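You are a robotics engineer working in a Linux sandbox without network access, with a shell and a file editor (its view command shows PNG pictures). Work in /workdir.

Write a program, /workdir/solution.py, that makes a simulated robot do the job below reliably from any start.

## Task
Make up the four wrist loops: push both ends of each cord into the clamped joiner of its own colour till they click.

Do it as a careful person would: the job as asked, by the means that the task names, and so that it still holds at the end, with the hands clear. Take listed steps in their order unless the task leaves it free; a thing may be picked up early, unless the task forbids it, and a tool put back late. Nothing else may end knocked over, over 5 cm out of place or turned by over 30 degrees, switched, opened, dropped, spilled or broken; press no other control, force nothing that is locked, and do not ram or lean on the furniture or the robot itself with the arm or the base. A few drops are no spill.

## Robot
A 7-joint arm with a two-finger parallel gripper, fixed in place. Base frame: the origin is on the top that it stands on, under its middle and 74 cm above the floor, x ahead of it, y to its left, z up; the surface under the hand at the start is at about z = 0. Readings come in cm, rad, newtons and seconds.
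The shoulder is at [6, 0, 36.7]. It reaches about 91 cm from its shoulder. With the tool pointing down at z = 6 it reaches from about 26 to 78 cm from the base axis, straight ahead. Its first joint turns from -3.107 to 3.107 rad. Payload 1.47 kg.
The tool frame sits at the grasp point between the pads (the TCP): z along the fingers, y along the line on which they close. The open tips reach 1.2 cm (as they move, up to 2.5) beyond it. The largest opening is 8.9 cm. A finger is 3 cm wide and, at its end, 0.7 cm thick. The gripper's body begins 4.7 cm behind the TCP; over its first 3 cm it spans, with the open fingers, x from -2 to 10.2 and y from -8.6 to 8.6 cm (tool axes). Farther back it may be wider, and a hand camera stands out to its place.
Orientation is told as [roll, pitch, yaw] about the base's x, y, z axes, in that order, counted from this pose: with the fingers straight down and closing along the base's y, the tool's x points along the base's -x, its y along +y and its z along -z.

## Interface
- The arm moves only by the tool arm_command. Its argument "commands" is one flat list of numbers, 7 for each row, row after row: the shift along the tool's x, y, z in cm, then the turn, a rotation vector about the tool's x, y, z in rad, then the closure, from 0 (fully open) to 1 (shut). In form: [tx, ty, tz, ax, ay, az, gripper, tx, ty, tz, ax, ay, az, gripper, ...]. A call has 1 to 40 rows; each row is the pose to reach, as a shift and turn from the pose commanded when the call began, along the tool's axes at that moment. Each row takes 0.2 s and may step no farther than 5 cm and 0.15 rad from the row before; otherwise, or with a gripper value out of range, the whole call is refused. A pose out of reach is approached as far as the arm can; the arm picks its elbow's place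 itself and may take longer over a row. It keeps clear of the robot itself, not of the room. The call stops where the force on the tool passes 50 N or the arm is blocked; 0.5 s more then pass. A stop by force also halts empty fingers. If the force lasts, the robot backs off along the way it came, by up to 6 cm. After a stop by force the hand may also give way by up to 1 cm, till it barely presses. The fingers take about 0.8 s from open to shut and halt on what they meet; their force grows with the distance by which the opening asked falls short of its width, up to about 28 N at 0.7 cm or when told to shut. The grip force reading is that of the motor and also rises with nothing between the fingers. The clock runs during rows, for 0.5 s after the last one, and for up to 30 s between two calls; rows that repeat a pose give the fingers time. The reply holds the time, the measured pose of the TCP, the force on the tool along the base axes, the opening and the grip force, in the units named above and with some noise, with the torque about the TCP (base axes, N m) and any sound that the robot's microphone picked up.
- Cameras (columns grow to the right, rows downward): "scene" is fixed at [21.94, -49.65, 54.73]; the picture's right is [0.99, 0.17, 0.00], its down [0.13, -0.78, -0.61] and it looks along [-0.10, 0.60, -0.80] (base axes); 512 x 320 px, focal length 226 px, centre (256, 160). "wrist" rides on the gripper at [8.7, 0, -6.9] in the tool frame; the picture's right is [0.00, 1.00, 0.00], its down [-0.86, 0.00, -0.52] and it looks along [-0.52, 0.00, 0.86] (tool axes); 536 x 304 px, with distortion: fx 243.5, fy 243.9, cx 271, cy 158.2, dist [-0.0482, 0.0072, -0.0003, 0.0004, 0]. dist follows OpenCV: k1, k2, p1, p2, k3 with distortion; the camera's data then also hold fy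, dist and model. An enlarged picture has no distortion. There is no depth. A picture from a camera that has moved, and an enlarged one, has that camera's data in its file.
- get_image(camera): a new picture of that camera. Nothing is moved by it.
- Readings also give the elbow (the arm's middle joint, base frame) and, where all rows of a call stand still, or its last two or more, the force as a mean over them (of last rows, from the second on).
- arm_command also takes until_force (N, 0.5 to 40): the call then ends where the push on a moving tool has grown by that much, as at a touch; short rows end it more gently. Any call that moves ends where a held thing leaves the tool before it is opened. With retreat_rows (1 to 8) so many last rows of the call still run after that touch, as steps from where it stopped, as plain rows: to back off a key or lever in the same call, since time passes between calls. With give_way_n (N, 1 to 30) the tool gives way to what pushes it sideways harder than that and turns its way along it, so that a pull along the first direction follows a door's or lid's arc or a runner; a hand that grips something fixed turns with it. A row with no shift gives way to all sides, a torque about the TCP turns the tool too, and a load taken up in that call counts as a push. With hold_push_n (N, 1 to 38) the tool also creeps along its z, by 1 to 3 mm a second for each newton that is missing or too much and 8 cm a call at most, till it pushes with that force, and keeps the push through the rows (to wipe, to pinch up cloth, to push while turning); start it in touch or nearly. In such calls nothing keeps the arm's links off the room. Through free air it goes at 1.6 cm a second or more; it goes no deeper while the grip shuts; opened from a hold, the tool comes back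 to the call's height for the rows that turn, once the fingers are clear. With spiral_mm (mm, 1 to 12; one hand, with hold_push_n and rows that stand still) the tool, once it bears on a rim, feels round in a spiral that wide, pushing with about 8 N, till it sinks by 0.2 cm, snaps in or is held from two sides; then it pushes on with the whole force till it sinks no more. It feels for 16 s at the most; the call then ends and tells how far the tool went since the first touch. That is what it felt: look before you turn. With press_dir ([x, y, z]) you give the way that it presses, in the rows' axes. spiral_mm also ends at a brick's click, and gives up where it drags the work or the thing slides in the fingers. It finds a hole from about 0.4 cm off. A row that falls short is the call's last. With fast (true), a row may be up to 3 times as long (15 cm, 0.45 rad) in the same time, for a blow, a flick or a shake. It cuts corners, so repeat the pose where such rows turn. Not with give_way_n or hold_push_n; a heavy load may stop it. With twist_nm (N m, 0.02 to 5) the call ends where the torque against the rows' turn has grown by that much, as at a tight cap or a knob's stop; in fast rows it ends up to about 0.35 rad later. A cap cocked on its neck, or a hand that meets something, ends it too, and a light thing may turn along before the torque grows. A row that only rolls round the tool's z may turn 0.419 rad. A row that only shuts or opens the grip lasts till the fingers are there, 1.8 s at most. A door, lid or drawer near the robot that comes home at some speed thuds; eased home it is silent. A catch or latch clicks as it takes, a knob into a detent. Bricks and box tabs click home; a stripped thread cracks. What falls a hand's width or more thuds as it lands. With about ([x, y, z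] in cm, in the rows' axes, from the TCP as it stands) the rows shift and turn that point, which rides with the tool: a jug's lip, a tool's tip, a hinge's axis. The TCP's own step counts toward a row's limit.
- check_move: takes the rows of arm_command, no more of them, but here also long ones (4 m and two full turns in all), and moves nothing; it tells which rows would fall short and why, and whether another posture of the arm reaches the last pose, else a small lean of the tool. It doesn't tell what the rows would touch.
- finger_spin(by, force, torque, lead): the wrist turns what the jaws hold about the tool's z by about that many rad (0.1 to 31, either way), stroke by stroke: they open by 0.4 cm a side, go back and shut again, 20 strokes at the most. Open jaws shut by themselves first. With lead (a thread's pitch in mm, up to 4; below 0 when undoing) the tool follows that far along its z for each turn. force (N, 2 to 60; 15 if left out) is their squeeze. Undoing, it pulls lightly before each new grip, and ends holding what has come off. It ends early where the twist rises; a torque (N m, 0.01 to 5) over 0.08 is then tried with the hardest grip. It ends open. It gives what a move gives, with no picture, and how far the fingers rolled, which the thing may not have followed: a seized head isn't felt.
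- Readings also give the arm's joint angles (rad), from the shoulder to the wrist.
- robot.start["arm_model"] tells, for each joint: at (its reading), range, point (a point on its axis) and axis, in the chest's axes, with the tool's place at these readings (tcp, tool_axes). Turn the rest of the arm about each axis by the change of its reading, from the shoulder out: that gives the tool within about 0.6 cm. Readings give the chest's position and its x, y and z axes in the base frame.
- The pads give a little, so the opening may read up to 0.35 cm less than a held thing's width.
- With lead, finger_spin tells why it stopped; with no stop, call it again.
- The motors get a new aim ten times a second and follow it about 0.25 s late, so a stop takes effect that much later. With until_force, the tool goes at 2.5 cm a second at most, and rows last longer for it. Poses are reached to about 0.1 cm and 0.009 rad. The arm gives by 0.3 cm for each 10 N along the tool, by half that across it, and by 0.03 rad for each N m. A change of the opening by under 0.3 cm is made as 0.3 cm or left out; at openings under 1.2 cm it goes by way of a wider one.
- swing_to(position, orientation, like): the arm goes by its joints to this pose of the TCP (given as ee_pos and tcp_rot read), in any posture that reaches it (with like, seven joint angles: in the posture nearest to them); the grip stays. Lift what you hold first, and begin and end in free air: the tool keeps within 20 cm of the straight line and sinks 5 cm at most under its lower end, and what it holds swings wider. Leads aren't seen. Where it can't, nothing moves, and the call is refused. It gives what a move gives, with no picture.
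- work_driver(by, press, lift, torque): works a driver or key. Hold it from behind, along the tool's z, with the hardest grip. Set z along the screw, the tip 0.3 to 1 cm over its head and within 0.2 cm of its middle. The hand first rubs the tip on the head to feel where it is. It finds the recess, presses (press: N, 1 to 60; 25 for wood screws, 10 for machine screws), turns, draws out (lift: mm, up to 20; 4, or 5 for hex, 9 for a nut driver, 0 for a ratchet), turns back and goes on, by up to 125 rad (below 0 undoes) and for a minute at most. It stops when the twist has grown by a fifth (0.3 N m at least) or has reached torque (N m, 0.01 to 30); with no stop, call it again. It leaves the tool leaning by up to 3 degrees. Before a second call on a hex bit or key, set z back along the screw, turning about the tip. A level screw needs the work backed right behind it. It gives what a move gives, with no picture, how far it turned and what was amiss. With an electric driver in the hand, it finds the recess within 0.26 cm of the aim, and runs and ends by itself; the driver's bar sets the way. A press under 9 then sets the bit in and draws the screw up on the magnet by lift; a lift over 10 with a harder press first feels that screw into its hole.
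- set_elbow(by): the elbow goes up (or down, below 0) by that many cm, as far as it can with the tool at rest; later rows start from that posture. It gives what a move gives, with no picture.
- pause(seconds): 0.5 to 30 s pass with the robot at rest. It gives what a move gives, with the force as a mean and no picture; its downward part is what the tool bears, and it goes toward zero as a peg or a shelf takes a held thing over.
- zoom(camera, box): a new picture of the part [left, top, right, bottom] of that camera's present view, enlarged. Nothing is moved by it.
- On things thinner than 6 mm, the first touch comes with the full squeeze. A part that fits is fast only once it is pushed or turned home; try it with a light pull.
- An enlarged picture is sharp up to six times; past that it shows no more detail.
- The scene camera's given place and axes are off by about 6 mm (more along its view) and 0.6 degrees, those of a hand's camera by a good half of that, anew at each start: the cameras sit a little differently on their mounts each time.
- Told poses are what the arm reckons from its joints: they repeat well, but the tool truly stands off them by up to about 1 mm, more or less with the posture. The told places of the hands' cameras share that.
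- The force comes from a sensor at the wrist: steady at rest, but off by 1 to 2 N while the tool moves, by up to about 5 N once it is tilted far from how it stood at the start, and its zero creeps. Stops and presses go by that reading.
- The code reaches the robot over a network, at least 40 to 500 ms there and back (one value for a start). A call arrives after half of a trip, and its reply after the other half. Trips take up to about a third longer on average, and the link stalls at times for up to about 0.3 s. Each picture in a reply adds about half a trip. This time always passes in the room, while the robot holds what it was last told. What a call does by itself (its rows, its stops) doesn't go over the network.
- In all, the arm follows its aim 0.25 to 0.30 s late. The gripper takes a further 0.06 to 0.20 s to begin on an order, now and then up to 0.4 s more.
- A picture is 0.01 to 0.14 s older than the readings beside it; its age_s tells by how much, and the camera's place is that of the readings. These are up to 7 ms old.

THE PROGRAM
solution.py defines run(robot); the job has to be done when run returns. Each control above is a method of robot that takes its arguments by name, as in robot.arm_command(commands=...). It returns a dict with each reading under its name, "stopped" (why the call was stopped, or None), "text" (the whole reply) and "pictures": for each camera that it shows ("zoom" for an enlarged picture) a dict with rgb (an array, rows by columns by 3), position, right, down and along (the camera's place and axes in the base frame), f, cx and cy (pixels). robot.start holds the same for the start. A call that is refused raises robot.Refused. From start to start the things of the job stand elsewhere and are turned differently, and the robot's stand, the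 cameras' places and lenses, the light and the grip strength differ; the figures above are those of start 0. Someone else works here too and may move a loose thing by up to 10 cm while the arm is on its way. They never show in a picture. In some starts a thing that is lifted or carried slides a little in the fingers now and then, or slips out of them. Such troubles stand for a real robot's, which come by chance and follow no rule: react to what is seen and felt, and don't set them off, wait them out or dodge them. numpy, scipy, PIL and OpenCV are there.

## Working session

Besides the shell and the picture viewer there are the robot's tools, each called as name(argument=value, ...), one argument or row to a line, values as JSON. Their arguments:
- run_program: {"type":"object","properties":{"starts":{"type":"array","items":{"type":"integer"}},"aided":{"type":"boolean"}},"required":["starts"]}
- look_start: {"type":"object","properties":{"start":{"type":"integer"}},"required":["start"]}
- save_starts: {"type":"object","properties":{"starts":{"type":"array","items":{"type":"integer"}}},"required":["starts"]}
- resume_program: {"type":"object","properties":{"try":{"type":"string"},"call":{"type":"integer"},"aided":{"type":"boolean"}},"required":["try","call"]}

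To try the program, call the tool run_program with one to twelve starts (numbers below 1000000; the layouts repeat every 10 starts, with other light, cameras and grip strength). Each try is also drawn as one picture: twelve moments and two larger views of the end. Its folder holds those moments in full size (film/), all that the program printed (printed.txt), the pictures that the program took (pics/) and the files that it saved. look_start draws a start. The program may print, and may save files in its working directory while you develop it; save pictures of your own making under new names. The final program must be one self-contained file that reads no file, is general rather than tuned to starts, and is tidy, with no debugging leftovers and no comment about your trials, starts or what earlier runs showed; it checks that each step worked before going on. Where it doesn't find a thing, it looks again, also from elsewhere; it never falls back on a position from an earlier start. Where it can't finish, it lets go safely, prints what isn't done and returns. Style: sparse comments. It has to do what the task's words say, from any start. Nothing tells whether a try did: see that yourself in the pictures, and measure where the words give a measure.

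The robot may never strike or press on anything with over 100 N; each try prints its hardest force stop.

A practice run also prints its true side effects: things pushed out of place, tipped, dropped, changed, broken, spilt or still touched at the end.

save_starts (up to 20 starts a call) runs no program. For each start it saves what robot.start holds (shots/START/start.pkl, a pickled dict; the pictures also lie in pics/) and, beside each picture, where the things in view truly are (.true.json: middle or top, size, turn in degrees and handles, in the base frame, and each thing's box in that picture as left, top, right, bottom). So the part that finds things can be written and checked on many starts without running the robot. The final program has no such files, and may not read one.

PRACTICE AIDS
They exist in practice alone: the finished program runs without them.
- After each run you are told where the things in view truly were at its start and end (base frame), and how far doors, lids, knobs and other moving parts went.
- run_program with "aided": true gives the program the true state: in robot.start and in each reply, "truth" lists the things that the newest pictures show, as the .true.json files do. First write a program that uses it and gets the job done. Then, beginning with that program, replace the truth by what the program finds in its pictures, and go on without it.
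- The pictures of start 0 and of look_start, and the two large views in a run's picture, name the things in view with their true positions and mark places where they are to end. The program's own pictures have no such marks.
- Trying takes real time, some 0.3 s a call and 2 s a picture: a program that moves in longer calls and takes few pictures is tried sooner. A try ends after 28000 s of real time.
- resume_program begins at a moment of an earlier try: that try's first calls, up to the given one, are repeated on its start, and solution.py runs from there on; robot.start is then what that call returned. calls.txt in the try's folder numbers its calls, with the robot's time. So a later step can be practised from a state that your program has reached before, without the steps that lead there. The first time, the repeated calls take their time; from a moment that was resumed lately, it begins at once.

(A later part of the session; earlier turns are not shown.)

```bash
cd /workdir && wc -l parts/*.py && cat parts/a_head.py parts/b_rail.py
```

```text
  277 parts/a_head.py
   64 parts/b_rail.py
  195 parts/c_cords.py
  249 parts/d_arm.py
  514 parts/e_job.py
   57 parts/x_collect.py
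   77 parts/z_debug.py
 1433 total
"""Makes up four wrist loops: both ends of each cord go into the joiner of its colour.

Lengths are in cm, angles in rad, and all places are in the robot's base frame.
"""
import copy
import itertools

import cv2
import numpy as np
from scipy import ndimage
from scipy.optimize import least_squares
from scipy.spatial import cKDTree
from scipy.spatial.transform import Rotation

COLOURS = ("red", "black", "green", "blue")
UP = np.array([0.0, 0.0, 1.0])
TOOL_DOWN = np.diag([-1.0, 1.0, -1.0])

SHOULDER = np.array([6.0, 0.0, 0.0])
STAND = np.array([[-13.5, -13.0], [14.0, 21.0]])
SHOULDER_HEIGHT = 36.7
UPPER_ARM, FOREARM = 29.8, 35.1
ELBOW_BACK = 6.0
LEAST_SPAN, MOST_SPAN = 14.5, 64.0
LEAST_TWIST, MOST_TWIST = 0.25, 2 * np.pi - 0.25
FULL_OPENING = 8.88
FINGER_TIP = 2.52
FINGER_HALF_WIDTH = 1.5
FINGER_THICKNESS = 0.7
# The outline of the gripper's body with its camera, and the wrist, in the tool's axes.
HAND = np.array([[x, side * y, -6] for x, y in ((-3, 3), (-2, 7.5), (2, 7.5), (6, 5), (11, 2)) for side in (-1, 1)]
                + [[0, 0, 0], [0, 0, -24.7]])
DRAG_HEIGHT = 7.0
TRAVEL_HEIGHT = 9.5
HOVER_HEIGHT = 12.0

TABLE_DEPTH = 30.0
JOINER_PITCH = 7.6
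HOLE_PITCH = 2.6
HOLE_HEIGHT = 3.0
RIM_RADIUS = 0.36

PLUG_RADIUS = 0.5
PLUG_TIP = 1.75
PIN_LENGTH = 1.1
ENTERED = 0.2
CORD_LENGTH = 34.0
CORD_RADIUS = 0.17
GRIP_BACK = 1.1
SIGHT_RANGE = 48.0
MOST_SETBACKS = 12
MOST_STEPS = 60
# A plug's radius along its axis, from the cord behind it to the pin's tip.
STATIONS = np.arange(-2.6, PLUG_TIP + 0.01, 0.075)
PROFILE = STATIONS, np.interp(STATIONS, [-1.76, -1.74, -1.15, 0.64, 0.66, 1.4, 1.75], [0.17, 0.31, 0.5, 0.5, 0.26, 0.28, 0.1])
# Spots (ahead, aside, weight) that a plug covers (+) or leaves bare (-).
PROBES = np.array([(a, b, 1) for a in (-1.1, -0.55, 0, 0.5) for b in (-0.3, 0.3)]
                  + [(a, 0, 2) for a in (-3.0, -2.5, -2.0, 1.0, 1.4)]
                  + [(a, b, -1) for a in (-2.4, -1.0, 0.2, 1.5) for b in (-0.9, 0.9)]
                  + [(a, b, -1) for a in (2.3, 2.8) for b in (-0.3, 0, 0.3)]).T


def heading(angle):
    return np.stack([np.cos(angle), np.sin(angle), np.zeros(np.shape(angle))], -1)


def wrap(angle):
    return (angle + np.pi) % (2 * np.pi) - np.pi


def polar(point):
    x, y = point[..., 0] - SHOULDER[0], point[..., 1] - SHOULDER[1]
    return np.hypot(x, y), np.arctan2(y, x)


def twist_at(point, yaw):
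    """A yaw counted from the radial direction; the wrist's range is nearly 0 to 2 pi of it."""
    return (yaw - polar(point)[1]) % (2 * np.pi)


def apart(points, others):
    return np.linalg.norm(points[..., :2] - others[..., :2], axis=-1)


def excess(value, low, high=np.inf):
    return abs(value - np.clip(value, low, high))


def stand_distance(points):
    """Level distance from the plate that carries the robot."""
    outside = np.maximum(STAND[0] - points[..., :2], points[..., :2] - STAND[1])
    return np.linalg.norm(np.maximum(outside, 0), axis=-1)


def turn(vector):
    return Rotation.from_rotvec(vector).as_matrix()


def tool_axes(yaw, lean=0.0):
    """Fingers down, the camera looking along yaw; a positive lean raises its view."""
    return turn(UP * yaw) @ turn([0.0, -lean, 0.0]) @ TOOL_DOWN


def ramp(value, low, high):
    return np.clip((value - low) / (high - low), 0.0, 1.0)


def blur(image, sigma):
    return cv2.GaussianBlur(image, (0, 0), sigma)


def sample(image, pixels):
    pixels = np.asarray(pixels, float)
    return ndimage.map_coordinates(image, [pixels[..., 1], pixels[..., 0]], order=1, mode="nearest")


class View:
    """A picture with its camera. mount corrects the camera's place (3) and turn (3) in its own axes."""

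    def __init__(self, picture, mount=np.zeros(6)):
        self.rgb = np.asarray(picture["rgb"], np.float32)[..., :3]
        self.told_position = np.array(picture["position"], float)
        axes = np.array([picture[k] for k in ("right", "down", "along")], float).T
        self.told_axes = Rotation.from_matrix(axes).as_matrix()
        self.focal = np.array([picture["f"], picture.get("fy", picture["f"])], float)
        self.centre = np.array([picture["cx"], picture["cy"]], float)
        self.dist = np.array(picture.get("dist", np.zeros(5)), float)
        self.hidden = np.zeros(self.rgb.shape[:2], np.uint8)
        self.set_mount(mount)

    def set_mount(self, mount):
        self.position = self.told_position + self.told_axes @ mount[:3]
        self.axes = self.told_axes @ turn(mount[3:])

    def project(self, points):
        local = (np.asarray(points, float) - self.position) @ self.axes
        depth = np.maximum(local[..., 2], 1e-3)
        x, y = local[..., 0] / depth, local[..., 1] / depth
        r2 = np.minimum(x * x + y * y, 3.0)
        k1, k2, p1, p2, k3 = self.dist
        scale = 1 + r2 * (k1 + r2 * (k2 + r2 * k3))
        bent = np.stack([x * scale + 2 * p1 * x * y + p2 * (r2 + 2 * x * x),
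                         y * scale + 2 * p2 * x * y + p1 * (r2 + 2 * y * y)], -1)
        return np.where(local[..., 2:] > 1.0, bent * self.focal + self.centre, -1e3)

    def holds(self, pixels, margin=0):
        size = np.array(self.rgb.shape[1::-1]) - 1
        return np.all((pixels >= margin) & (pixels <= size - margin), -1)

    def warp(self, points):
        """The picture at a grid of points, and which of them it covers."""
        pixels = self.project(points).astype(np.float32)
        patch = cv2.remap(self.rgb, pixels, None, cv2.INTER_LINEAR, borderMode=cv2.BORDER_REPLICATE)
        return patch, self.holds(pixels)

    def shows(self, points):
        """Which points lie in the picture, hidden neither by the fingers nor by the robot's stand."""
        pixels = self.project(points)
        column, row = np.moveaxis(np.clip(pixels, 0, np.array(self.rgb.shape[1::-1]) - 1).astype(int), -1, 0)
        shown = self.holds(pixels, 1) & (self.hidden[row, column] == 0)
        for z in (6.5, 10.5):
            share = (z - points[..., 2:]) / (self.position[2] - points[..., 2:])
            shown &= stand_distance(points + share * (self.position - points)) > 0.7
        return shown


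class Grid:
    """A level square raster round a point."""

    def __init__(self, centre, half, step):
        self.step = step
        self.origin = np.asarray(centre, float)[:2] - half
        self.size = int(2 * half / step) + 1

    def points(self, z):
        x, y = np.meshgrid(*(o + self.step * np.arange(self.size) for o in self.origin))
        return np.stack([x, y, np.full_like(x, z)], -1)

    def pixels(self, points):
        return (np.asarray(points)[..., :2] - self.origin) / self.step

    def place(self, row, column, z=0.0):
        return np.array([*(self.origin + self.step * np.array([column, row])), z])


def log_colours(rgb):
    logs = np.log(rgb + 8.0)
    return logs[..., 0] - logs[..., 1], logs[..., 2] - logs[..., 1], logs[..., 1]


def is_wood(rgb):
    warm, cool, _ = log_colours(rgb)
    shiny = (cool < -0.25) & (warm < -0.4 * cool)
    return ((cool < -0.55) | shiny) & (warm > -0.05) & (warm < 0.45) & (rgb[..., 1] > 35)


def wood_colour(rgb):
    wood = is_wood(rgb)
    return np.median(rgb[wood], 0) if wood.sum() > 200 else np.float32([220, 185, 70])


def colour_maps(rgb, wood):
    """How much each pixel looks like each colour (0 to 1), judged against the table's wood."""
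    warm, cool, light = log_colours(rgb)
    wood_warm, _, wood_light = log_colours(wood)
    warm, light = warm - wood_warm, light - wood_light
    bluish = ramp(cool, -0.15, 0.1)
    return {"red": ramp(warm, 0.15, 0.6) * ramp(cool, -0.9, -0.6),
            "green": ramp(-warm, 0.12, 0.55) * (1 - bluish),
            "blue": ramp(-warm, 0.25, 0.55) * bluish,
            "black": ramp(-light, 0.3, 1.0) * ramp(cool, -0.7, -0.25) * ramp(-abs(warm + 0.12), -0.5, -0.3)}


class Rail:
    """The clamp: the middle of its row of holes, and the heading in which ends go in."""

    def __init__(self, x, y, yaw, z=HOLE_HEIGHT):
        self.middle = np.array([x, y, z])
        self.yaw = yaw
        self.inward = heading(yaw)
        self.along = heading(yaw - np.pi / 2)

    def joiner(self, colour):
        return self.middle + self.along * JOINER_PITCH * (COLOURS.index(colour) - 1.5)

    def hole(self, colour, side):
        return self.joiner(colour) + self.along * side * HOLE_PITCH / 2

    def holes(self):
        return np.array([self.hole(colour, side) for colour in COLOURS for side in (-1, 1)])

    def place(self, along, out, z=0.0):
        return (self.middle + self.along * along - self.inward * out) * [1, 1, 0] + UP * z

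    def local(self, points):
        """Distance along the rail, and out in front of it."""
        offset = np.asarray(points)[..., :2] - self.middle[:2]
        return offset @ self.along[:2], -offset @ self.inward[:2]

    def distance(self, points):
        """Level distance from the clamp's board."""
        along, out = self.local(points)
        return np.hypot(np.maximum(abs(along) - 17.5, 0), np.maximum(abs(out + 2.7) - 3.2, 0))

    def covers(self, points):
        return self.distance(points) < 0.1


def find_rail(view):
    """The rail's rough pose from its row of coloured joiners, and how well it fits (0 to 1)."""
    grid = Grid([0, 0], 85, 0.4)
    patch, seen = view.warp(grid.points(3.5))
    wood = wood_colour(patch[seen]) if seen.any() else wood_colour(view.rgb)
    maps = {k: blur(m * seen, 1.5) for k, m in colour_maps(patch, wood).items()}
    warm, cool, _ = log_colours(patch)
    maps["black"] = blur(ramp(cool, -0.45, -0.15) * ramp(-patch[..., 0] / wood[0], -0.9, -0.5) * seen, 1.5)
    brown = blur(ramp(warm - cool, 0.2, 0.45) * seen, 1.5)
    table = blur(np.float32(is_wood(patch) & seen), 3)
    rows, columns = np.nonzero(maps["green"] > 0.25)
    if not len(rows):
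        return None, 0.0
    seeds = np.stack([columns, rows], -1)
    best = (None, 0.0)
    for yaw in np.radians(np.arange(0, 360, 2)):
        inward, along = heading(yaw)[:2], heading(yaw - np.pi / 2)[:2]

        def at(image, slot, back=0.0):
            return sample(image, seeds + (along * (slot - 2) * JOINER_PITCH + inward * back) / grid.step)

        fit = np.prod([at(maps[colour], slot) for slot, colour in enumerate(COLOURS)], 0) ** 0.25
        fit *= np.mean([at(brown, slot) for slot in (-0.55, 0.5, 1.5, 2.5, 3.55)], 0)
        fit *= np.mean([at(table, slot, -7) for slot in range(4)], 0)
        k = np.argmax(fit)
        if fit[k] > best[1]:
            middle = grid.place(rows[k], columns[k])[:2] - along * JOINER_PITCH / 2 - inward * 1.2
            best = (Rail(*middle, yaw), fit[k])
    return best


def peak(score):
    """Sub-pixel row and column of a map's highest point."""
    where = np.unravel_index(np.argmax(score), score.shape)
    fine = np.array(where, float)
    for axis in range(2):
        line = score[:, where[1]] if axis == 0 else score[where[0]]
        k = where[axis]
        if 0 < k < len(line) - 1:
            fine[axis] += 0.5 * (line[k - 1] - line[k + 1]) / min(line[k - 1] - 2 * line[k] + line[k + 1], -1e-9)
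    return fine


def rim_scores(view, rail, centre, half_width, half_height, step=0.025):
    """How well a hole's pale rim fits at each point of the joiners' face round centre."""
    reach = int(0.52 / step)
    across = step * np.arange(-int(half_width / step) - reach, int(half_width / step) + reach + 1)
    height = step * np.arange(-int(half_height / step) - reach, int(half_height / step) + reach + 1)
    points = centre + across[None, :, None] * rail.along + height[:, None, None] * UP
    patch, seen = view.warp(points)
    radius = step * np.hypot(*np.mgrid[-reach:reach + 1, -reach:reach + 1])
    template = np.exp(-0.5 * ((radius - RIM_RADIUS) / 0.05) ** 2).astype(np.float32)
    score = cv2.matchTemplate(patch.min(2), template, cv2.TM_CCOEFF_NORMED)
    whole = ndimage.minimum_filter(seen, 2 * reach + 1)[reach:-reach, reach:-reach]
    return score * whole, points[reach:-reach, reach:-reach]


def point_at(points, fine):
    return np.array([ndimage.map_coordinates(points[..., k], fine[:, None], order=1)[0] for k in range(3)])


def find_holes(view, rail, colour, slack):
    """Pixels of a joiner's two holes, by side; empty where they don't show clearly."""
    step = 0.025
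    score, points = rim_scores(view, rail, rail.joiner(colour), HOLE_PITCH / 2 + slack, slack, step)
    gap = round(HOLE_PITCH / step)
    loose = ndimage.maximum_filter(score, 9)
    pair = np.minimum(loose[:, :-gap], loose[:, gap:])
    row, column = np.unravel_index(np.argmax(pair), pair.shape)
    if pair[row, column] < 0.35:
        return {}
    found = {}
    for side, middle in ((-1, column), (1, column + gap)):
        window = np.s_[max(row - 8, 0):row + 9, max(middle - 8, 0):middle + 9]
        found[side] = view.project(point_at(points[window], peak(score[window])))
    return found


def adjust(sightings, rail):
    """The rail's pose and the hand camera's mount that best explain all hole sightings."""
    def misses(unknown):
        trial = Rail(*unknown[:4])
        for view in {s[0] for s in sightings}:
            view.set_mount(unknown[4:])
        errors = [(view.project(trial.hole(colour, side)) - pixel) / view.focal[0]
                  * np.linalg.norm(trial.joiner(colour) - view.told_position)
                  for view, colour, side, pixel in sightings]
        priors = (unknown[3:] - start[3:]) / [0.1, 0.4, 0.4, 0.4, 0.006, 0.006, 0.006]
        return np.concatenate([np.ravel(errors) / 0.03, priors])

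    start = np.array([*rail.middle[:2], rail.yaw, HOLE_HEIGHT, *np.zeros(6)])
    best = least_squares(misses, start, loss="soft_l1", x_scale="jac").x
    return Rail(*best[:4]), best[4:], 0.03 * np.mean(abs(misses(best)[:-7]))
```

```bash
cd /workdir && cat parts/c_cords.py
```

```text
def disc(radius):
    size = 2 * int(radius) + 1
    return cv2.getStructuringElement(cv2.MORPH_ELLIPSE, (size, size))


def weighted_blur(image, weight, sigma):
    return blur(image * weight[..., None], sigma) / (blur(weight, sigma)[..., None] + 1e-9)


def colour_index(shade, ground):
    """Which colour a pixel has, from its shade: its channels as shares of the ground's round it."""
    shares = np.log(shade + 1e-3)
    red, green, blue = np.moveaxis(shares + np.log(ground + 4), -1, 0)
    return np.select([shares[..., 1] - shares[..., 0] < -0.25,
                      green - red > 0.22 + 0.38 * (blue - red),
                      blue - green + 0.5 * shares[..., 1] > -0.3], [0, 2, 3], 1)


def tint(shade):
    """How far (0 to 1) each pixel's hue differs from the ground's; shadows have none."""
    red, green, blue = np.moveaxis(np.log(shade), -1, 0)
    return ramp(np.hypot(red - green, blue - green), 0.2, 0.55)


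def coverage(shade):
    """How much of each pixel a far cord takes up: it is darker than a shadow, or of another hue."""
    red, green, blue = np.moveaxis(shade, -1, 0)
    darkest = np.minimum(red, green)
    hue = (np.maximum(blue, red) - darkest) / (darkest + 0.45)
    return np.maximum(np.minimum(ramp(darkest, 0.92, 0.55), ramp(hue, 0.1, 0.5)), ramp(darkest, 0.7, 0.4))


def bare_wood(patch, step):
    green = blur(patch[..., 1], 0.05 / step)
    wood = is_wood(patch) & (green > 0.75 * cv2.morphologyEx(green, cv2.MORPH_CLOSE, disc(0.42 / step)))
    return np.uint8(wood)


class Plug:
    """A cord's end: its middle, and the heading in which its pin points."""

    def __init__(self, x, y, yaw):
        self.middle = np.array([x, y, PLUG_RADIUS])
        self.yaw = yaw

    def local(self, points):
        offset = np.asarray(points)[..., :2] - self.middle[:2]
        return offset @ heading(self.yaw)[:2], offset @ heading(self.yaw + np.pi / 2)[:2]

    def place(self, ahead, aside):
        return self.middle + np.multiply.outer(ahead, heading(self.yaw)) + np.multiply.outer(aside, heading(self.yaw + np.pi / 2))


def in_line(points, point, reach, width):
    ahead, aside = Plug(*point[:3]).local(points)
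    return (abs(ahead) < reach) & (abs(aside) < width)


def silhouette(points, eye, middle, axis, softness):
    """How far (0 to 1) the sight lines from eye through points meet a plug with its cord."""
    rays = points - eye
    rays /= np.linalg.norm(rays, axis=-1, keepdims=True)
    slant = rays @ axis
    offset = eye - middle
    nearest = offset - rays * ((rays @ offset - slant * (axis @ offset)) / (1 - slant ** 2))[..., None]
    ahead = nearest @ axis
    aside = np.linalg.norm(nearest - ahead[..., None] * axis, axis=-1)
    gaps = np.hypot((ahead[..., None] - PROFILE[0]) * (np.sqrt(1 - slant ** 2) / np.maximum(abs(slant), 0.3))[..., None],
                    aside[..., None]) - PROFILE[1]
    return ramp(-gaps.min(-1), -softness, softness)


class Sight:
    """What one picture shows of the table round a point: thin things, cords and plugs by colour."""

    def __init__(self, view, rail, centre, half, step=0.1, height=0.35):
        self.view, self.grid, self.height = view, Grid(centre, half, step), height
        points = self.grid.points(height)
        patch, _ = view.warp(points)
        self.seen = view.shows(points) & (np.linalg.norm(points - view.position, axis=-1) < SIGHT_RANGE)
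        self.seen &= np.linalg.norm(points[..., :2] - centre[:2], axis=-1) < half - step
        wood = cv2.erode(bare_wood(patch, step) * self.seen, disc(0.15 / step))
        self.table = (cv2.morphologyEx(wood, cv2.MORPH_CLOSE, disc(1.5 / step)) > 0) & self.seen & ~rail.covers(points)
        ground = weighted_blur(patch, np.float32(wood), 0.5 / step)
        shade = (patch + 4) / (ground + 4)
        self.thing = np.float32((tint if step < 0.1 else coverage)(shade) * self.table)
        crest = self.thing / np.maximum(shade[..., :2].min(-1), 0.25) ** 6
        self.crest = weighted_blur(shade, crest, 0.2 / step); self.colour = colour_index(self.crest, ground)
        self.patch = patch; self.shade = shade

    def at(self, image, points):
        return sample(np.float32(image), self.grid.pixels(points))

    def covers(self, points, margin=0.5):
        inner = cv2.erode(np.uint8(self.seen), disc(margin / self.grid.step), borderValue=0)
        return self.at(inner, points) > 0.5

    def cords(self):
        """Points on the middle lines of cords, as rows of x, y, heading and colour index."""
        step = self.grid.step
        smooth = blur(self.thing, 0.22 / step)
        xx, yy, xy = (cv2.Sobel(smooth, cv2.CV_32F, *order) / (2 * step) ** 2 for order in ((2, 0), (0, 2), (1, 1)))
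        pieces, _ = ndimage.label(smooth > 0.2, np.ones((3, 3)))
        sizeable = (np.bincount(pieces.ravel())[pieces] * step ** 2 > 1.2) & (pieces > 0)
        inner = cv2.erode(np.uint8(self.table), disc(0.6 / step)) > 0
        rows, columns = np.nonzero(sizeable & inner & (xx + yy < -1.5))
        pixels = np.stack([columns, rows], -1)
        across = 0.5 * np.arctan2(-2 * xy, yy - xx)[rows, columns]
        normal = np.stack([np.cos(across), np.sin(across)], -1)
        crest = smooth[rows, columns] >= np.maximum(sample(smooth, pixels + normal), sample(smooth, pixels - normal))
        found = np.column_stack([self.grid.origin + step * pixels, across + np.pi / 2, self.colour[rows, columns]])[crest]
        found = found[np.sort(np.unique(np.round(found[:, :2] / 0.3), axis=0, return_index=True)[1])]
        return found[[np.sum(in_line(found, point, 1.0, 0.2)) > 3 for point in found]] if len(found) else found

    def fit_plug(self, guess, own):
        """The plug pose near guess that matches the own-coloured pixels best, and its misfit."""
        ahead, aside = np.meshgrid(np.arange(-2.3, 2.5, 0.1), np.arange(-1.1, 1.15, 0.1))
        points = guess.place(ahead.ravel(), aside.ravel()) - UP * (PLUG_RADIUS - self.height)
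        shown, foreign = self.at(own, points), self.at(self.thing - own, points)
        softness = 0.04 + np.linalg.norm(guess.middle - self.view.position) / self.view.focal[0]

        def misses(pose):
            model = silhouette(points, self.view.position, Plug(*pose).middle, heading(pose[2]), softness)
            return model - np.clip(model, shown, shown + 0.75 * foreign)

        best = least_squares(misses, [*guess.middle[:2], guess.yaw], diff_step=1e-4, x_scale=[1, 1, 0.5], max_nfev=12)
        return Plug(*best.x), np.mean(best.fun ** 2)

    def plugs(self, colour):
        """The plugs of a colour that show whole, the clearest first."""
        own = self.thing * (self.colour == COLOURS.index(colour))
        bulk = blur(own, 0.4 / self.grid.step)
        rows, columns = np.nonzero((bulk > 0.5) & (bulk == cv2.dilate(bulk, disc(0.6 / self.grid.step))))
        yaws, shifts = (a.ravel() for a in np.meshgrid(np.arange(0, 2 * np.pi, 0.13), np.arange(-0.4, 1.0, 0.2)))
        fits = []
        for row, column in sorted(zip(rows, columns), key=lambda spot: -bulk[spot])[:8]:
            blob = self.grid.place(row, column, PLUG_RADIUS)
            trials = [Plug(*(blob + shift * heading(yaw))[:2], yaw) for yaw, shift in zip(yaws, shifts)]
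            score = self.at(own, np.array([trial.place(*PROBES[:2]) for trial in trials])) @ PROBES[2]
            plug, misfit = self.fit_plug(trials[np.argmax(score)], own)
            plug.info = (score.max(), misfit)
            ends = self.at(own, plug.place(*np.meshgrid([2.6, 3.0], np.arange(-0.4, 0.41, 0.1)))).max(0).min() < 0.6
            if ends and misfit < 0.06 and self.at(self.table, plug.place(*PROBES[:2])).mean() > 0.85:
                fits.append((misfit, plug))
        found = []
        for _, plug in sorted(fits, key=lambda fit: fit[0]):
            if all(np.linalg.norm(plug.middle - other.middle) > 0.8 for other in found):
                found.append(plug)
        return found[:2]


def unlike_wood(view, points):
    """How much (0 to 1) the hue at a grid of points differs from the table's."""
    warm, cool, _ = log_colours(view.warp(points)[0])
    wood_warm, wood_cool, _ = log_colours(wood_colour(view.rgb))
    return ramp(np.hypot(warm - wood_warm, cool - wood_cool), 0.25, 0.6)


def held_plug(view, middle, axes):
    """The shift (ahead, aside, pitch) of the plug in the fingers from where it should be, and the misfit."""
    axis, aside, up = (axes * [-1, 1, -1]).T
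    ahead, across = np.meshgrid(np.arange(-2.4, 2.8, 0.04), np.arange(-0.4, 0.41, 0.04))
    points = middle + ahead[..., None] * axis + across[..., None] * aside
    shown = unlike_wood(view, points).ravel()

    def pose(change):
        return middle + change[0] * axis + change[1] * aside, axis * np.cos(change[2]) + up * np.sin(change[2])

    def misses(change):
        return silhouette(points.reshape(-1, 3), view.position, *pose(change), 0.05) - shown

    start = min(([shift, 0.0, pitch] for shift in np.arange(-0.8, 0.81, 0.2) for pitch in (-0.2, 0.0, 0.2)),
                key=lambda change: np.sum(misses(change) ** 2))
    best = least_squares(lambda change: misses(change - 1), np.add(start, 1), diff_step=1e-2, max_nfev=15)
    return best.x - 1, np.mean(best.fun ** 2)


def trace(points, place, yaw):
    """Follows a cord's points on from a place, over small gaps; returns rows of x, y, heading and length."""
    path, gap = [], 0
    for length in np.arange(0.5, CORD_LENGTH, 0.5):
        place = place[:2] + 0.5 * heading(yaw)[:2]
        ahead, aside = Plug(*place, yaw).local(points)
        bend = wrap(2 * (points[:, 2] - yaw)) / 2
        near = (abs(ahead) < 0.4) & (abs(aside) < 0.4 + 0.1 * gap) & (abs(bend) < 0.8)
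        gap = 0 if near.any() else gap + 1
        if gap > 6:
            break
        if near.any():
            place = place + np.median(aside[near]) * heading(yaw + np.pi / 2)[:2]
            yaw += np.median(bend[near])
            path.append([*place, yaw, length])
    return np.reshape(path, (-1, 4))
```

```bash
cd /workdir && cat parts/d_arm.py parts/z_debug.py
```

```text
def fold(position, axes):
    """How far the wrist is from the shoulder, and how far the upright elbow stands behind it."""
    wrist = position - 24.7 * axes[:, 2]
    out, up = polar(wrist)[0] - 7.6, wrist[2] - SHOULDER_HEIGHT
    span = np.hypot(out, up)
    opening = np.arccos(np.clip((UPPER_ARM ** 2 + span ** 2 - FOREARM ** 2) / (2 * UPPER_ARM * span), -1, 1))
    return span, -UPPER_ARM * np.cos(np.arctan2(up, out) + opening)


def eased(position, axes, about=None):
    """The tool's axes, tilted as far as it takes to bring the wrist within the elbow's range."""
    sideways = heading(polar(position)[1] + np.pi / 2)
    about = sideways if about is None else about * np.sign(about @ sideways)
    for _ in range(40):
        span = fold(position, axes)[0]
        if LEAST_SPAN <= span <= MOST_SPAN:
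            break
        axes = turn(about * (0.01 if span < LEAST_SPAN else -0.01)) @ axes
    return axes


def pose_round(centre, axes, opening):
    """The pose with centre between the pads and the lowest edge of a fingertip on the table."""
    height = abs(axes[2]) @ [FINGER_HALF_WIDTH, opening / 2 + FINGER_THICKNESS, FINGER_TIP]
    return centre + axes[:, 2] * (height - centre[2]) / axes[2, 2], axes


class Arm:
    """Moves the tool by poses in the base frame and keeps the newest readings."""

    def __init__(self, robot):
        self.robot = robot
        self.sounds = []
        self.note(robot.start)
        self.position, self.axes = self.true_position, self.true_axes
        self.closure = 0.0
        self.mount = np.zeros(6)
        self.lens = View(robot.start["pictures"]["wrist"])
        self.camera_place = self.axes.T @ (self.lens.position - self.position)
        self.camera_axes = self.axes.T @ self.lens.axes

    def note(self, reply):
        if reply.get("heard"):
            self.sounds.append(str(reply["heard"]))
        if "ee_pos" in reply:
            self.true_position = np.array(reply["ee_pos"], float)
            self.true_axes = Rotation.from_euler("xyz", reply["tcp_rot"]).as_matrix() @ TOOL_DOWN
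            self.force = np.array(reply.get("mean force", reply["contact_force"]), float)
            self.width = reply["gripper_width"]
            self.squeeze = reply["grasp_force"]
            self.elbow = np.array(reply["elbow"], float)
            self.joints = np.array(reply["joint angles"], float)
        return reply

    def heard_click(self):
        return any(word in sound for sound in self.sounds for word in ("snap", "click"))

    @property
    def yaw(self):
        return np.arctan2(self.axes[1, 1], self.axes[0, 1]) - np.pi / 2

    @property
    def lean(self):
        return np.arcsin(np.clip(-self.axes[2, 0], -1, 1))

    @property
    def twist(self):
        by_joint = np.pi - self.joints[6] - self.joints[4]
        return by_joint + wrap(twist_at(self.position, self.yaw) - by_joint)

    @property
    def strain(self):
        """How far the upper arm or the forearm is rolled out of the upright posture."""
        return max(abs(self.joints[2]), abs(self.joints[4]))

    def rows(self, poses):
        return [[*self.axes.T @ (position - self.position),
                 *Rotation.from_matrix(self.axes.T @ axes).as_rotvec(), self.closure] for position, axes in poses]

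    def spaced(self, poses, step=4.0):
        """These poses, with others between them where one is too far from the last."""
        spaced = [(self.position, self.axes)]
        for position, axes in poses:
            start, start_axes = spaced[-1]
            shift, spin = position - start, Rotation.from_matrix(axes @ start_axes.T).as_rotvec()
            count = int(max(np.linalg.norm(shift) / step, np.linalg.norm(spin) / 0.14)) + 1
            spaced += [(start + shift * k / count, turn(spin * k / count) @ start_axes) for k in range(1, count + 1)]
        return spaced[1:]

    def send(self, poses, loaded=False, **options):
        """Runs through poses; returns why the arm stopped early, if it did."""
        poses = self.spaced(poses)
        while poses:
            rows = np.array(self.rows(poses[:40]))
            turned = np.linalg.norm(rows[:, 3:6], axis=1) > 2.8
            count = np.argmax(turned) if turned.any() else len(rows)
            reply = self.note(self.robot.arm_command(commands=rows[:count].ravel().tolist(), **options))
            (self.position, self.axes), poses = poses[count - 1], poses[count:]
            off = np.linalg.norm(self.true_position - self.position)
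            if reply["stopped"] or (off > 1.0 and not loaded):
                self.position, self.axes = self.true_position, self.true_axes
                return reply["stopped"] or "fell short"
            if not loaded:
                self.position = self.position + 0.3 * (self.true_position - self.position)
                self.axes = turn(0.3 * Rotation.from_matrix(self.true_axes @ self.axes.T).as_rotvec()) @ self.axes
        return None

    def straight(self, position, axes=None, step=3.0, rest=0, **options):
        poses = self.spaced([(position, self.axes if axes is None else axes)], step)
        return self.send(poses + poses[-1:] * rest, **options)

    def settle(self, position, axes):
        """Takes out what is left between the tool and a pose nearby."""
        for _ in range(3):
            miss = position - self.true_position
            tilt = axes @ self.true_axes.T
            if np.linalg.norm(miss) < 0.05 and Rotation.from_matrix(tilt).magnitude() < 0.005:
                break
            self.straight(self.position + miss, tilt @ self.axes, loaded=True)

    def route(self, stations, step=3.5, turn_step=0.13):
        """Poses through (position, yaw, lean) stations, going round the base and within the wrist's range."""
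        last = np.array([*polar(self.position), self.position[2], self.twist, self.lean])
        poses = []
        for position, yaw, lean in stations:
            radius, bearing = polar(position)
            twist = last[3] if yaw is None else twist_at(position, yaw)
            change = np.array([radius, bearing, position[2], twist, lean]) - last
            change[1] = wrap(change[1])
            length = np.linalg.norm([change[0], change[1] * max(radius, last[0]), change[2]])
            count = int(max(length / step, np.hypot(change[1] + change[3], change[4]) / turn_step)) + 1
            for k in range(1, count + 1):
                r, b, z, t, tip = last + change * k / count
                place = SHOULDER + r * heading(b) + z * UP
                axes = eased(place, tool_axes(b + t, tip))
                while fold(place, axes)[1] > ELBOW_BACK and place[2] > min(last[2], position[2]) + 0.1:
                    place[2] -= 0.1
                poses.append((place, axes))
            last = last + change
        return poses

    def travel(self, *stations, rest=0, **options):
        """Follows a route in legs short enough for the elbow to be kept up between them."""
        poses = self.route(stations)
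        legs = np.array_split(np.arange(len(poses)), (len(poses) + 7) // 8)
        for leg in legs:
            stopped = self.send([poses[k] for k in leg] + poses[-1:] * rest * (leg is legs[-1]), **options)
            if stopped:
                return stopped
            self.raise_elbow()

    def can_travel(self, *stations):
        for scale in (1, 2, 4):
            poses = self.route(stations, 10.0 * scale, 0.6 * scale)
            if len(poses) <= 40:
                break
        try:
            reply = self.note(self.robot.check_move(commands=np.ravel(self.rows(poses)).tolist()))
        except self.robot.Refused:
            return False
        return "fall short" not in reply["text"]

    def swing_upright(self, yaw):
        """Turns the tool to a yaw, fingers down, and the arm back into its upright plane; needs free air."""
        axes = tool_axes(yaw)
        span, back = fold(self.position, axes)
        shoulder = np.arcsin(-back / UPPER_ARM) - 0.177
        elbow = 3.54 - np.arccos((UPPER_ARM ** 2 + FOREARM ** 2 - span ** 2) / (2 * UPPER_ARM * FOREARM))
        like = [polar(self.position)[1], shoulder, 0.0, elbow, 0.0, np.pi - shoulder - elbow,
                np.pi - twist_at(self.position, yaw)]
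        angles = Rotation.from_matrix(axes @ TOOL_DOWN).as_euler("xyz")
        try:
            self.note(self.robot.swing_to(position=self.position.tolist(), orientation=angles.tolist(), like=like))
        except self.robot.Refused:
            self.note(self.robot.set_elbow(by=30))
        self.position, self.axes = self.true_position, self.true_axes

    def raise_elbow(self):
        """Takes the elbow back up where it has sagged to one side."""
        bearing = polar(self.position - 24.7 * self.axes[:, 2])[1]
        if abs((self.elbow - SHOULDER) @ heading(bearing + np.pi / 2)) > 6:
            self.note(self.robot.set_elbow(by=15))
            self.position, self.axes = self.true_position, self.true_axes

    def rise(self, height=TRAVEL_HEIGHT, **options):
        if self.position[2] < height - 0.3:
            position = self.position * [1, 1, 0] + UP * height
            return self.straight(position, eased(position, self.axes), step=2.0, **options)

    def shut_round(self, centre, axes, opening, gap):
        """Feels for the table and shuts the fingers with their tips a gap above it; returns its height, or None."""
        position, _ = pose_round(centre, axes, opening)
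        high, low = position + UP * 3.2, position + UP * 1.2
        self.open_to(opening)
        if self.straight(high, eased(high, axes)) or self.straight(low, axes, step=1.0, until_force=5):
            return None
        self.settle(low, axes)
        self.straight(self.position - UP * 1.5, step=0.12, rest=1, until_force=3)
        table = self.true_position[2] - position[2]
        if table > 0.4:
            return None
        table = min(table, 0.15)
        self.straight(position + UP * (table + max(gap - 1.5 * abs(axes[2, 1]), 0.04)), axes, rest=1)
        self.open_to(0)
        return table

    def open_to(self, width, **options):
        self.closure = float(np.clip(1 - width / FULL_OPENING, 0, 1))
        return self.send([(self.position, self.axes)], **options)

    def camera_station(self, target, yaw, lean, distance):
        """The station that has target in the middle of the hand camera's picture."""
        axes = tool_axes(yaw, lean)
        return target - axes @ (self.camera_place + distance * self.camera_axes[:, 2]), yaw, lean

    def camera_at(self, position, axes):
        """The hand camera as it would stand with the tool at this pose."""
        view = copy.copy(self.lens)
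        view.told_position, view.told_axes = position + axes @ self.camera_place, axes @ self.camera_axes
        view.set_mount(self.mount)
        return view

    def mark_hand(self, view):
        """Marks what the fingers hide in a view from the hand camera."""
        half = self.width / 2
        tiers = ((FINGER_TIP + 0.2, 0.95), (0.8, 1.5), (-1.2, 1.6), (-2.2, 4.2), (-5.0, 5.5))
        side = np.array([[1.75, half + spread, z] for z, spread in tiers] + [[-3.0, half + 5.5, -5.0]])
        outline = np.vstack([side, side[::-1] * [1, -1, 1]])
        view.hidden = np.zeros_like(view.hidden)
        cv2.fillPoly(view.hidden, [np.int32(view.project(self.true_position + outline @ self.true_axes.T))], 1)
        return view

    def hand_mask(self):
        return self.mark_hand(self.camera_at(self.true_position, self.true_axes)).hidden

    def picture(self, camera="wrist"):
        picture = self.note(self.robot.get_image(camera=camera))["pictures"][camera]
        return self.mark_hand(View(picture, self.mount)) if camera == "wrist" else View(picture)

    def close_up(self, points, margin):
        """An enlarged picture from the hand camera that shows these points."""
        pixels = self.camera_at(self.true_position, self.true_axes).project(np.atleast_2d(points))
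        size = np.array(self.lens.rgb.shape[1::-1], float)
        share = np.clip(np.max((np.ptp(pixels, axis=0) + 2 * margin) / size), 1 / 6, 0.98)
        corner = np.clip((pixels.min(0) + pixels.max(0) - share * size) / 2, 0, size * (1 - share))
        reply = self.note(self.robot.zoom(camera="wrist", box=[*corner.tolist(), *(corner + share * size).tolist()]))
        return self.mark_hand(View(reply["pictures"]["zoom"], self.mount))


import pickle as _pk, time as _tm, sys as _sys
_run = run
DBG = []
class _Proxy:
    def __init__(s, r):
        s._r = r; s.start = r.start; s.Refused = r.Refused; s.f = open('trace.txt', 'w'); s.n = 0
    def __getattr__(s, name):
        def call(**kw):
            who = []
            fr = _sys._getframe(1)
            while fr and len(who) < 6:
                if fr.f_code.co_name not in ('send', 'note', '<genexpr>'): who.append(fr.f_code.co_name)
                fr = fr.f_back
            try:
                o = getattr(s._r, name)(**kw)
            except s._r.Refused as e:
                print('REFUSED', name, who[:3], e, file=s.f, flush=True); raise
            s.n += 1
            w = '<'.join(who[:3])
            if 'ee_pos' in o:
                s.t = o['t']
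                print(s.n, o['t'], w, o['ee_pos'], o['tcp_rot'], 'F', o.get('mean force', o['contact_force']), 'w', o['gripper_width'], o['grasp_force'], 'q', np.round(o['joint angles'], 2).tolist(), 'e', np.round(o['elbow']).tolist(), o.get('heard', ''), (o['stopped'] or '')[:90], file=s.f, flush=True)
                if o['stopped'] and 'as was asked' not in o['stopped']: print('STOP', s.n, w, o['stopped'][:90])
            else:
                print(s.n, name, w, o['text'][:200].replace('\n', ' '), o.get('heard', ''), file=s.f, flush=True)
            if o.get('pictures'):
                DBG.append((s.n, who[:3], dict(list(o['pictures'].values())[0]), o.get('truth')))
            return o
        return call
_P = [None]; MAXFAIL = 19; STEPS = dict.fromkeys(COLOURS, 0)
def _fmt(x):
    if isinstance(x, Plug): return 'Plug(%.2f %.2f %.0f)' % (*x.middle[:2], np.degrees(x.yaw) % 360)
    if isinstance(x, (list, tuple)): return '(' + ' '.join(_fmt(y) for y in x) + ')'
    if isinstance(x, float): return '%.3f' % x
    return str(x)
def _spy(cls, name):
    f = getattr(cls, name)
    def g(self, *a, **k):
        self.info = ''; n = _P[0].n
        r = f(self, *a, **k)
        print(f'[{n}-{_P[0].n}]', name, _fmt(a), '->', _fmt(r), _fmt(self.info), flush=True); self.info = ''
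        return r
    setattr(cls, name, g)
for _n in 'grip_plug carry check_grip line_up press pinch shift_cord find_again survey rear_push empty_holes'.split():
    if hasattr(Job, _n): _spy(Job, _n)
SIGHTS = []; STATES = []
_moves = Job.moves
def _mv(self, colour):
    r = _moves(self, colour); print('moves', len(r), _fmt(r[:1])); return r
Job.moves = _mv
_sinit = Sight.__init__
def _sight(self, view, rail, *a):
    _sinit(self, view, rail, *a); SIGHTS.append((_P[0].n, a, view.hidden.astype(bool)))
Sight.__init__ = _sight
_jinit = Job.__init__
def _job(self, robot):
    _jinit(self, robot); _P.append(self)
Job.__init__ = _job
_work = Job.work_on
def _work_on(self, colour):
    print('==', colour, 'seated', self.seated[colour], 'plugs', _fmt(self.plugs[colour]), 'pts', len(self.cord(colour)), 't', _P[0].t)
    if sum(STEPS.values()) >= MAXFAIL: raise Trouble('dev limit')
    STEPS[colour] += 1; STATES.append((_P[0].n, colour, self.points.copy(), {c: [(*p.middle[:2], p.yaw) for p in v] for c, v in self.plugs.items()}, copy.deepcopy(self.seated), dict(self.setbacks)))
    _work(self, colour)
Job.work_on = _work_on
def run(robot):
    np.set_printoptions(precision=2, suppress=True, linewidth=170)
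    _P[0] = _Proxy(robot); t0 = _tm.time()
    try:
        _run(_P[0])
        print('END t', _P[0].t, 'calls', _P[0].n, 'pics', len(DBG), 'real', round(_tm.time() - t0), 'failures', STEPS)
    finally:
        j = _P[1]
        for d in DBG: d[2]['rgb'] = cv2.imencode('.png', np.asarray(d[2]['rgb']))[1]
        _pk.dump({'pics': DBG, 'sights': [(n, a, np.packbits(h), h.shape) for n, a, h in SIGHTS], 'states': STATES, 'mount': j.arm.mount, 'rail': j.rail and [*j.rail.middle[:2], j.rail.yaw, j.rail.middle[2]]}, open('dbg.pkl', 'wb'))
```

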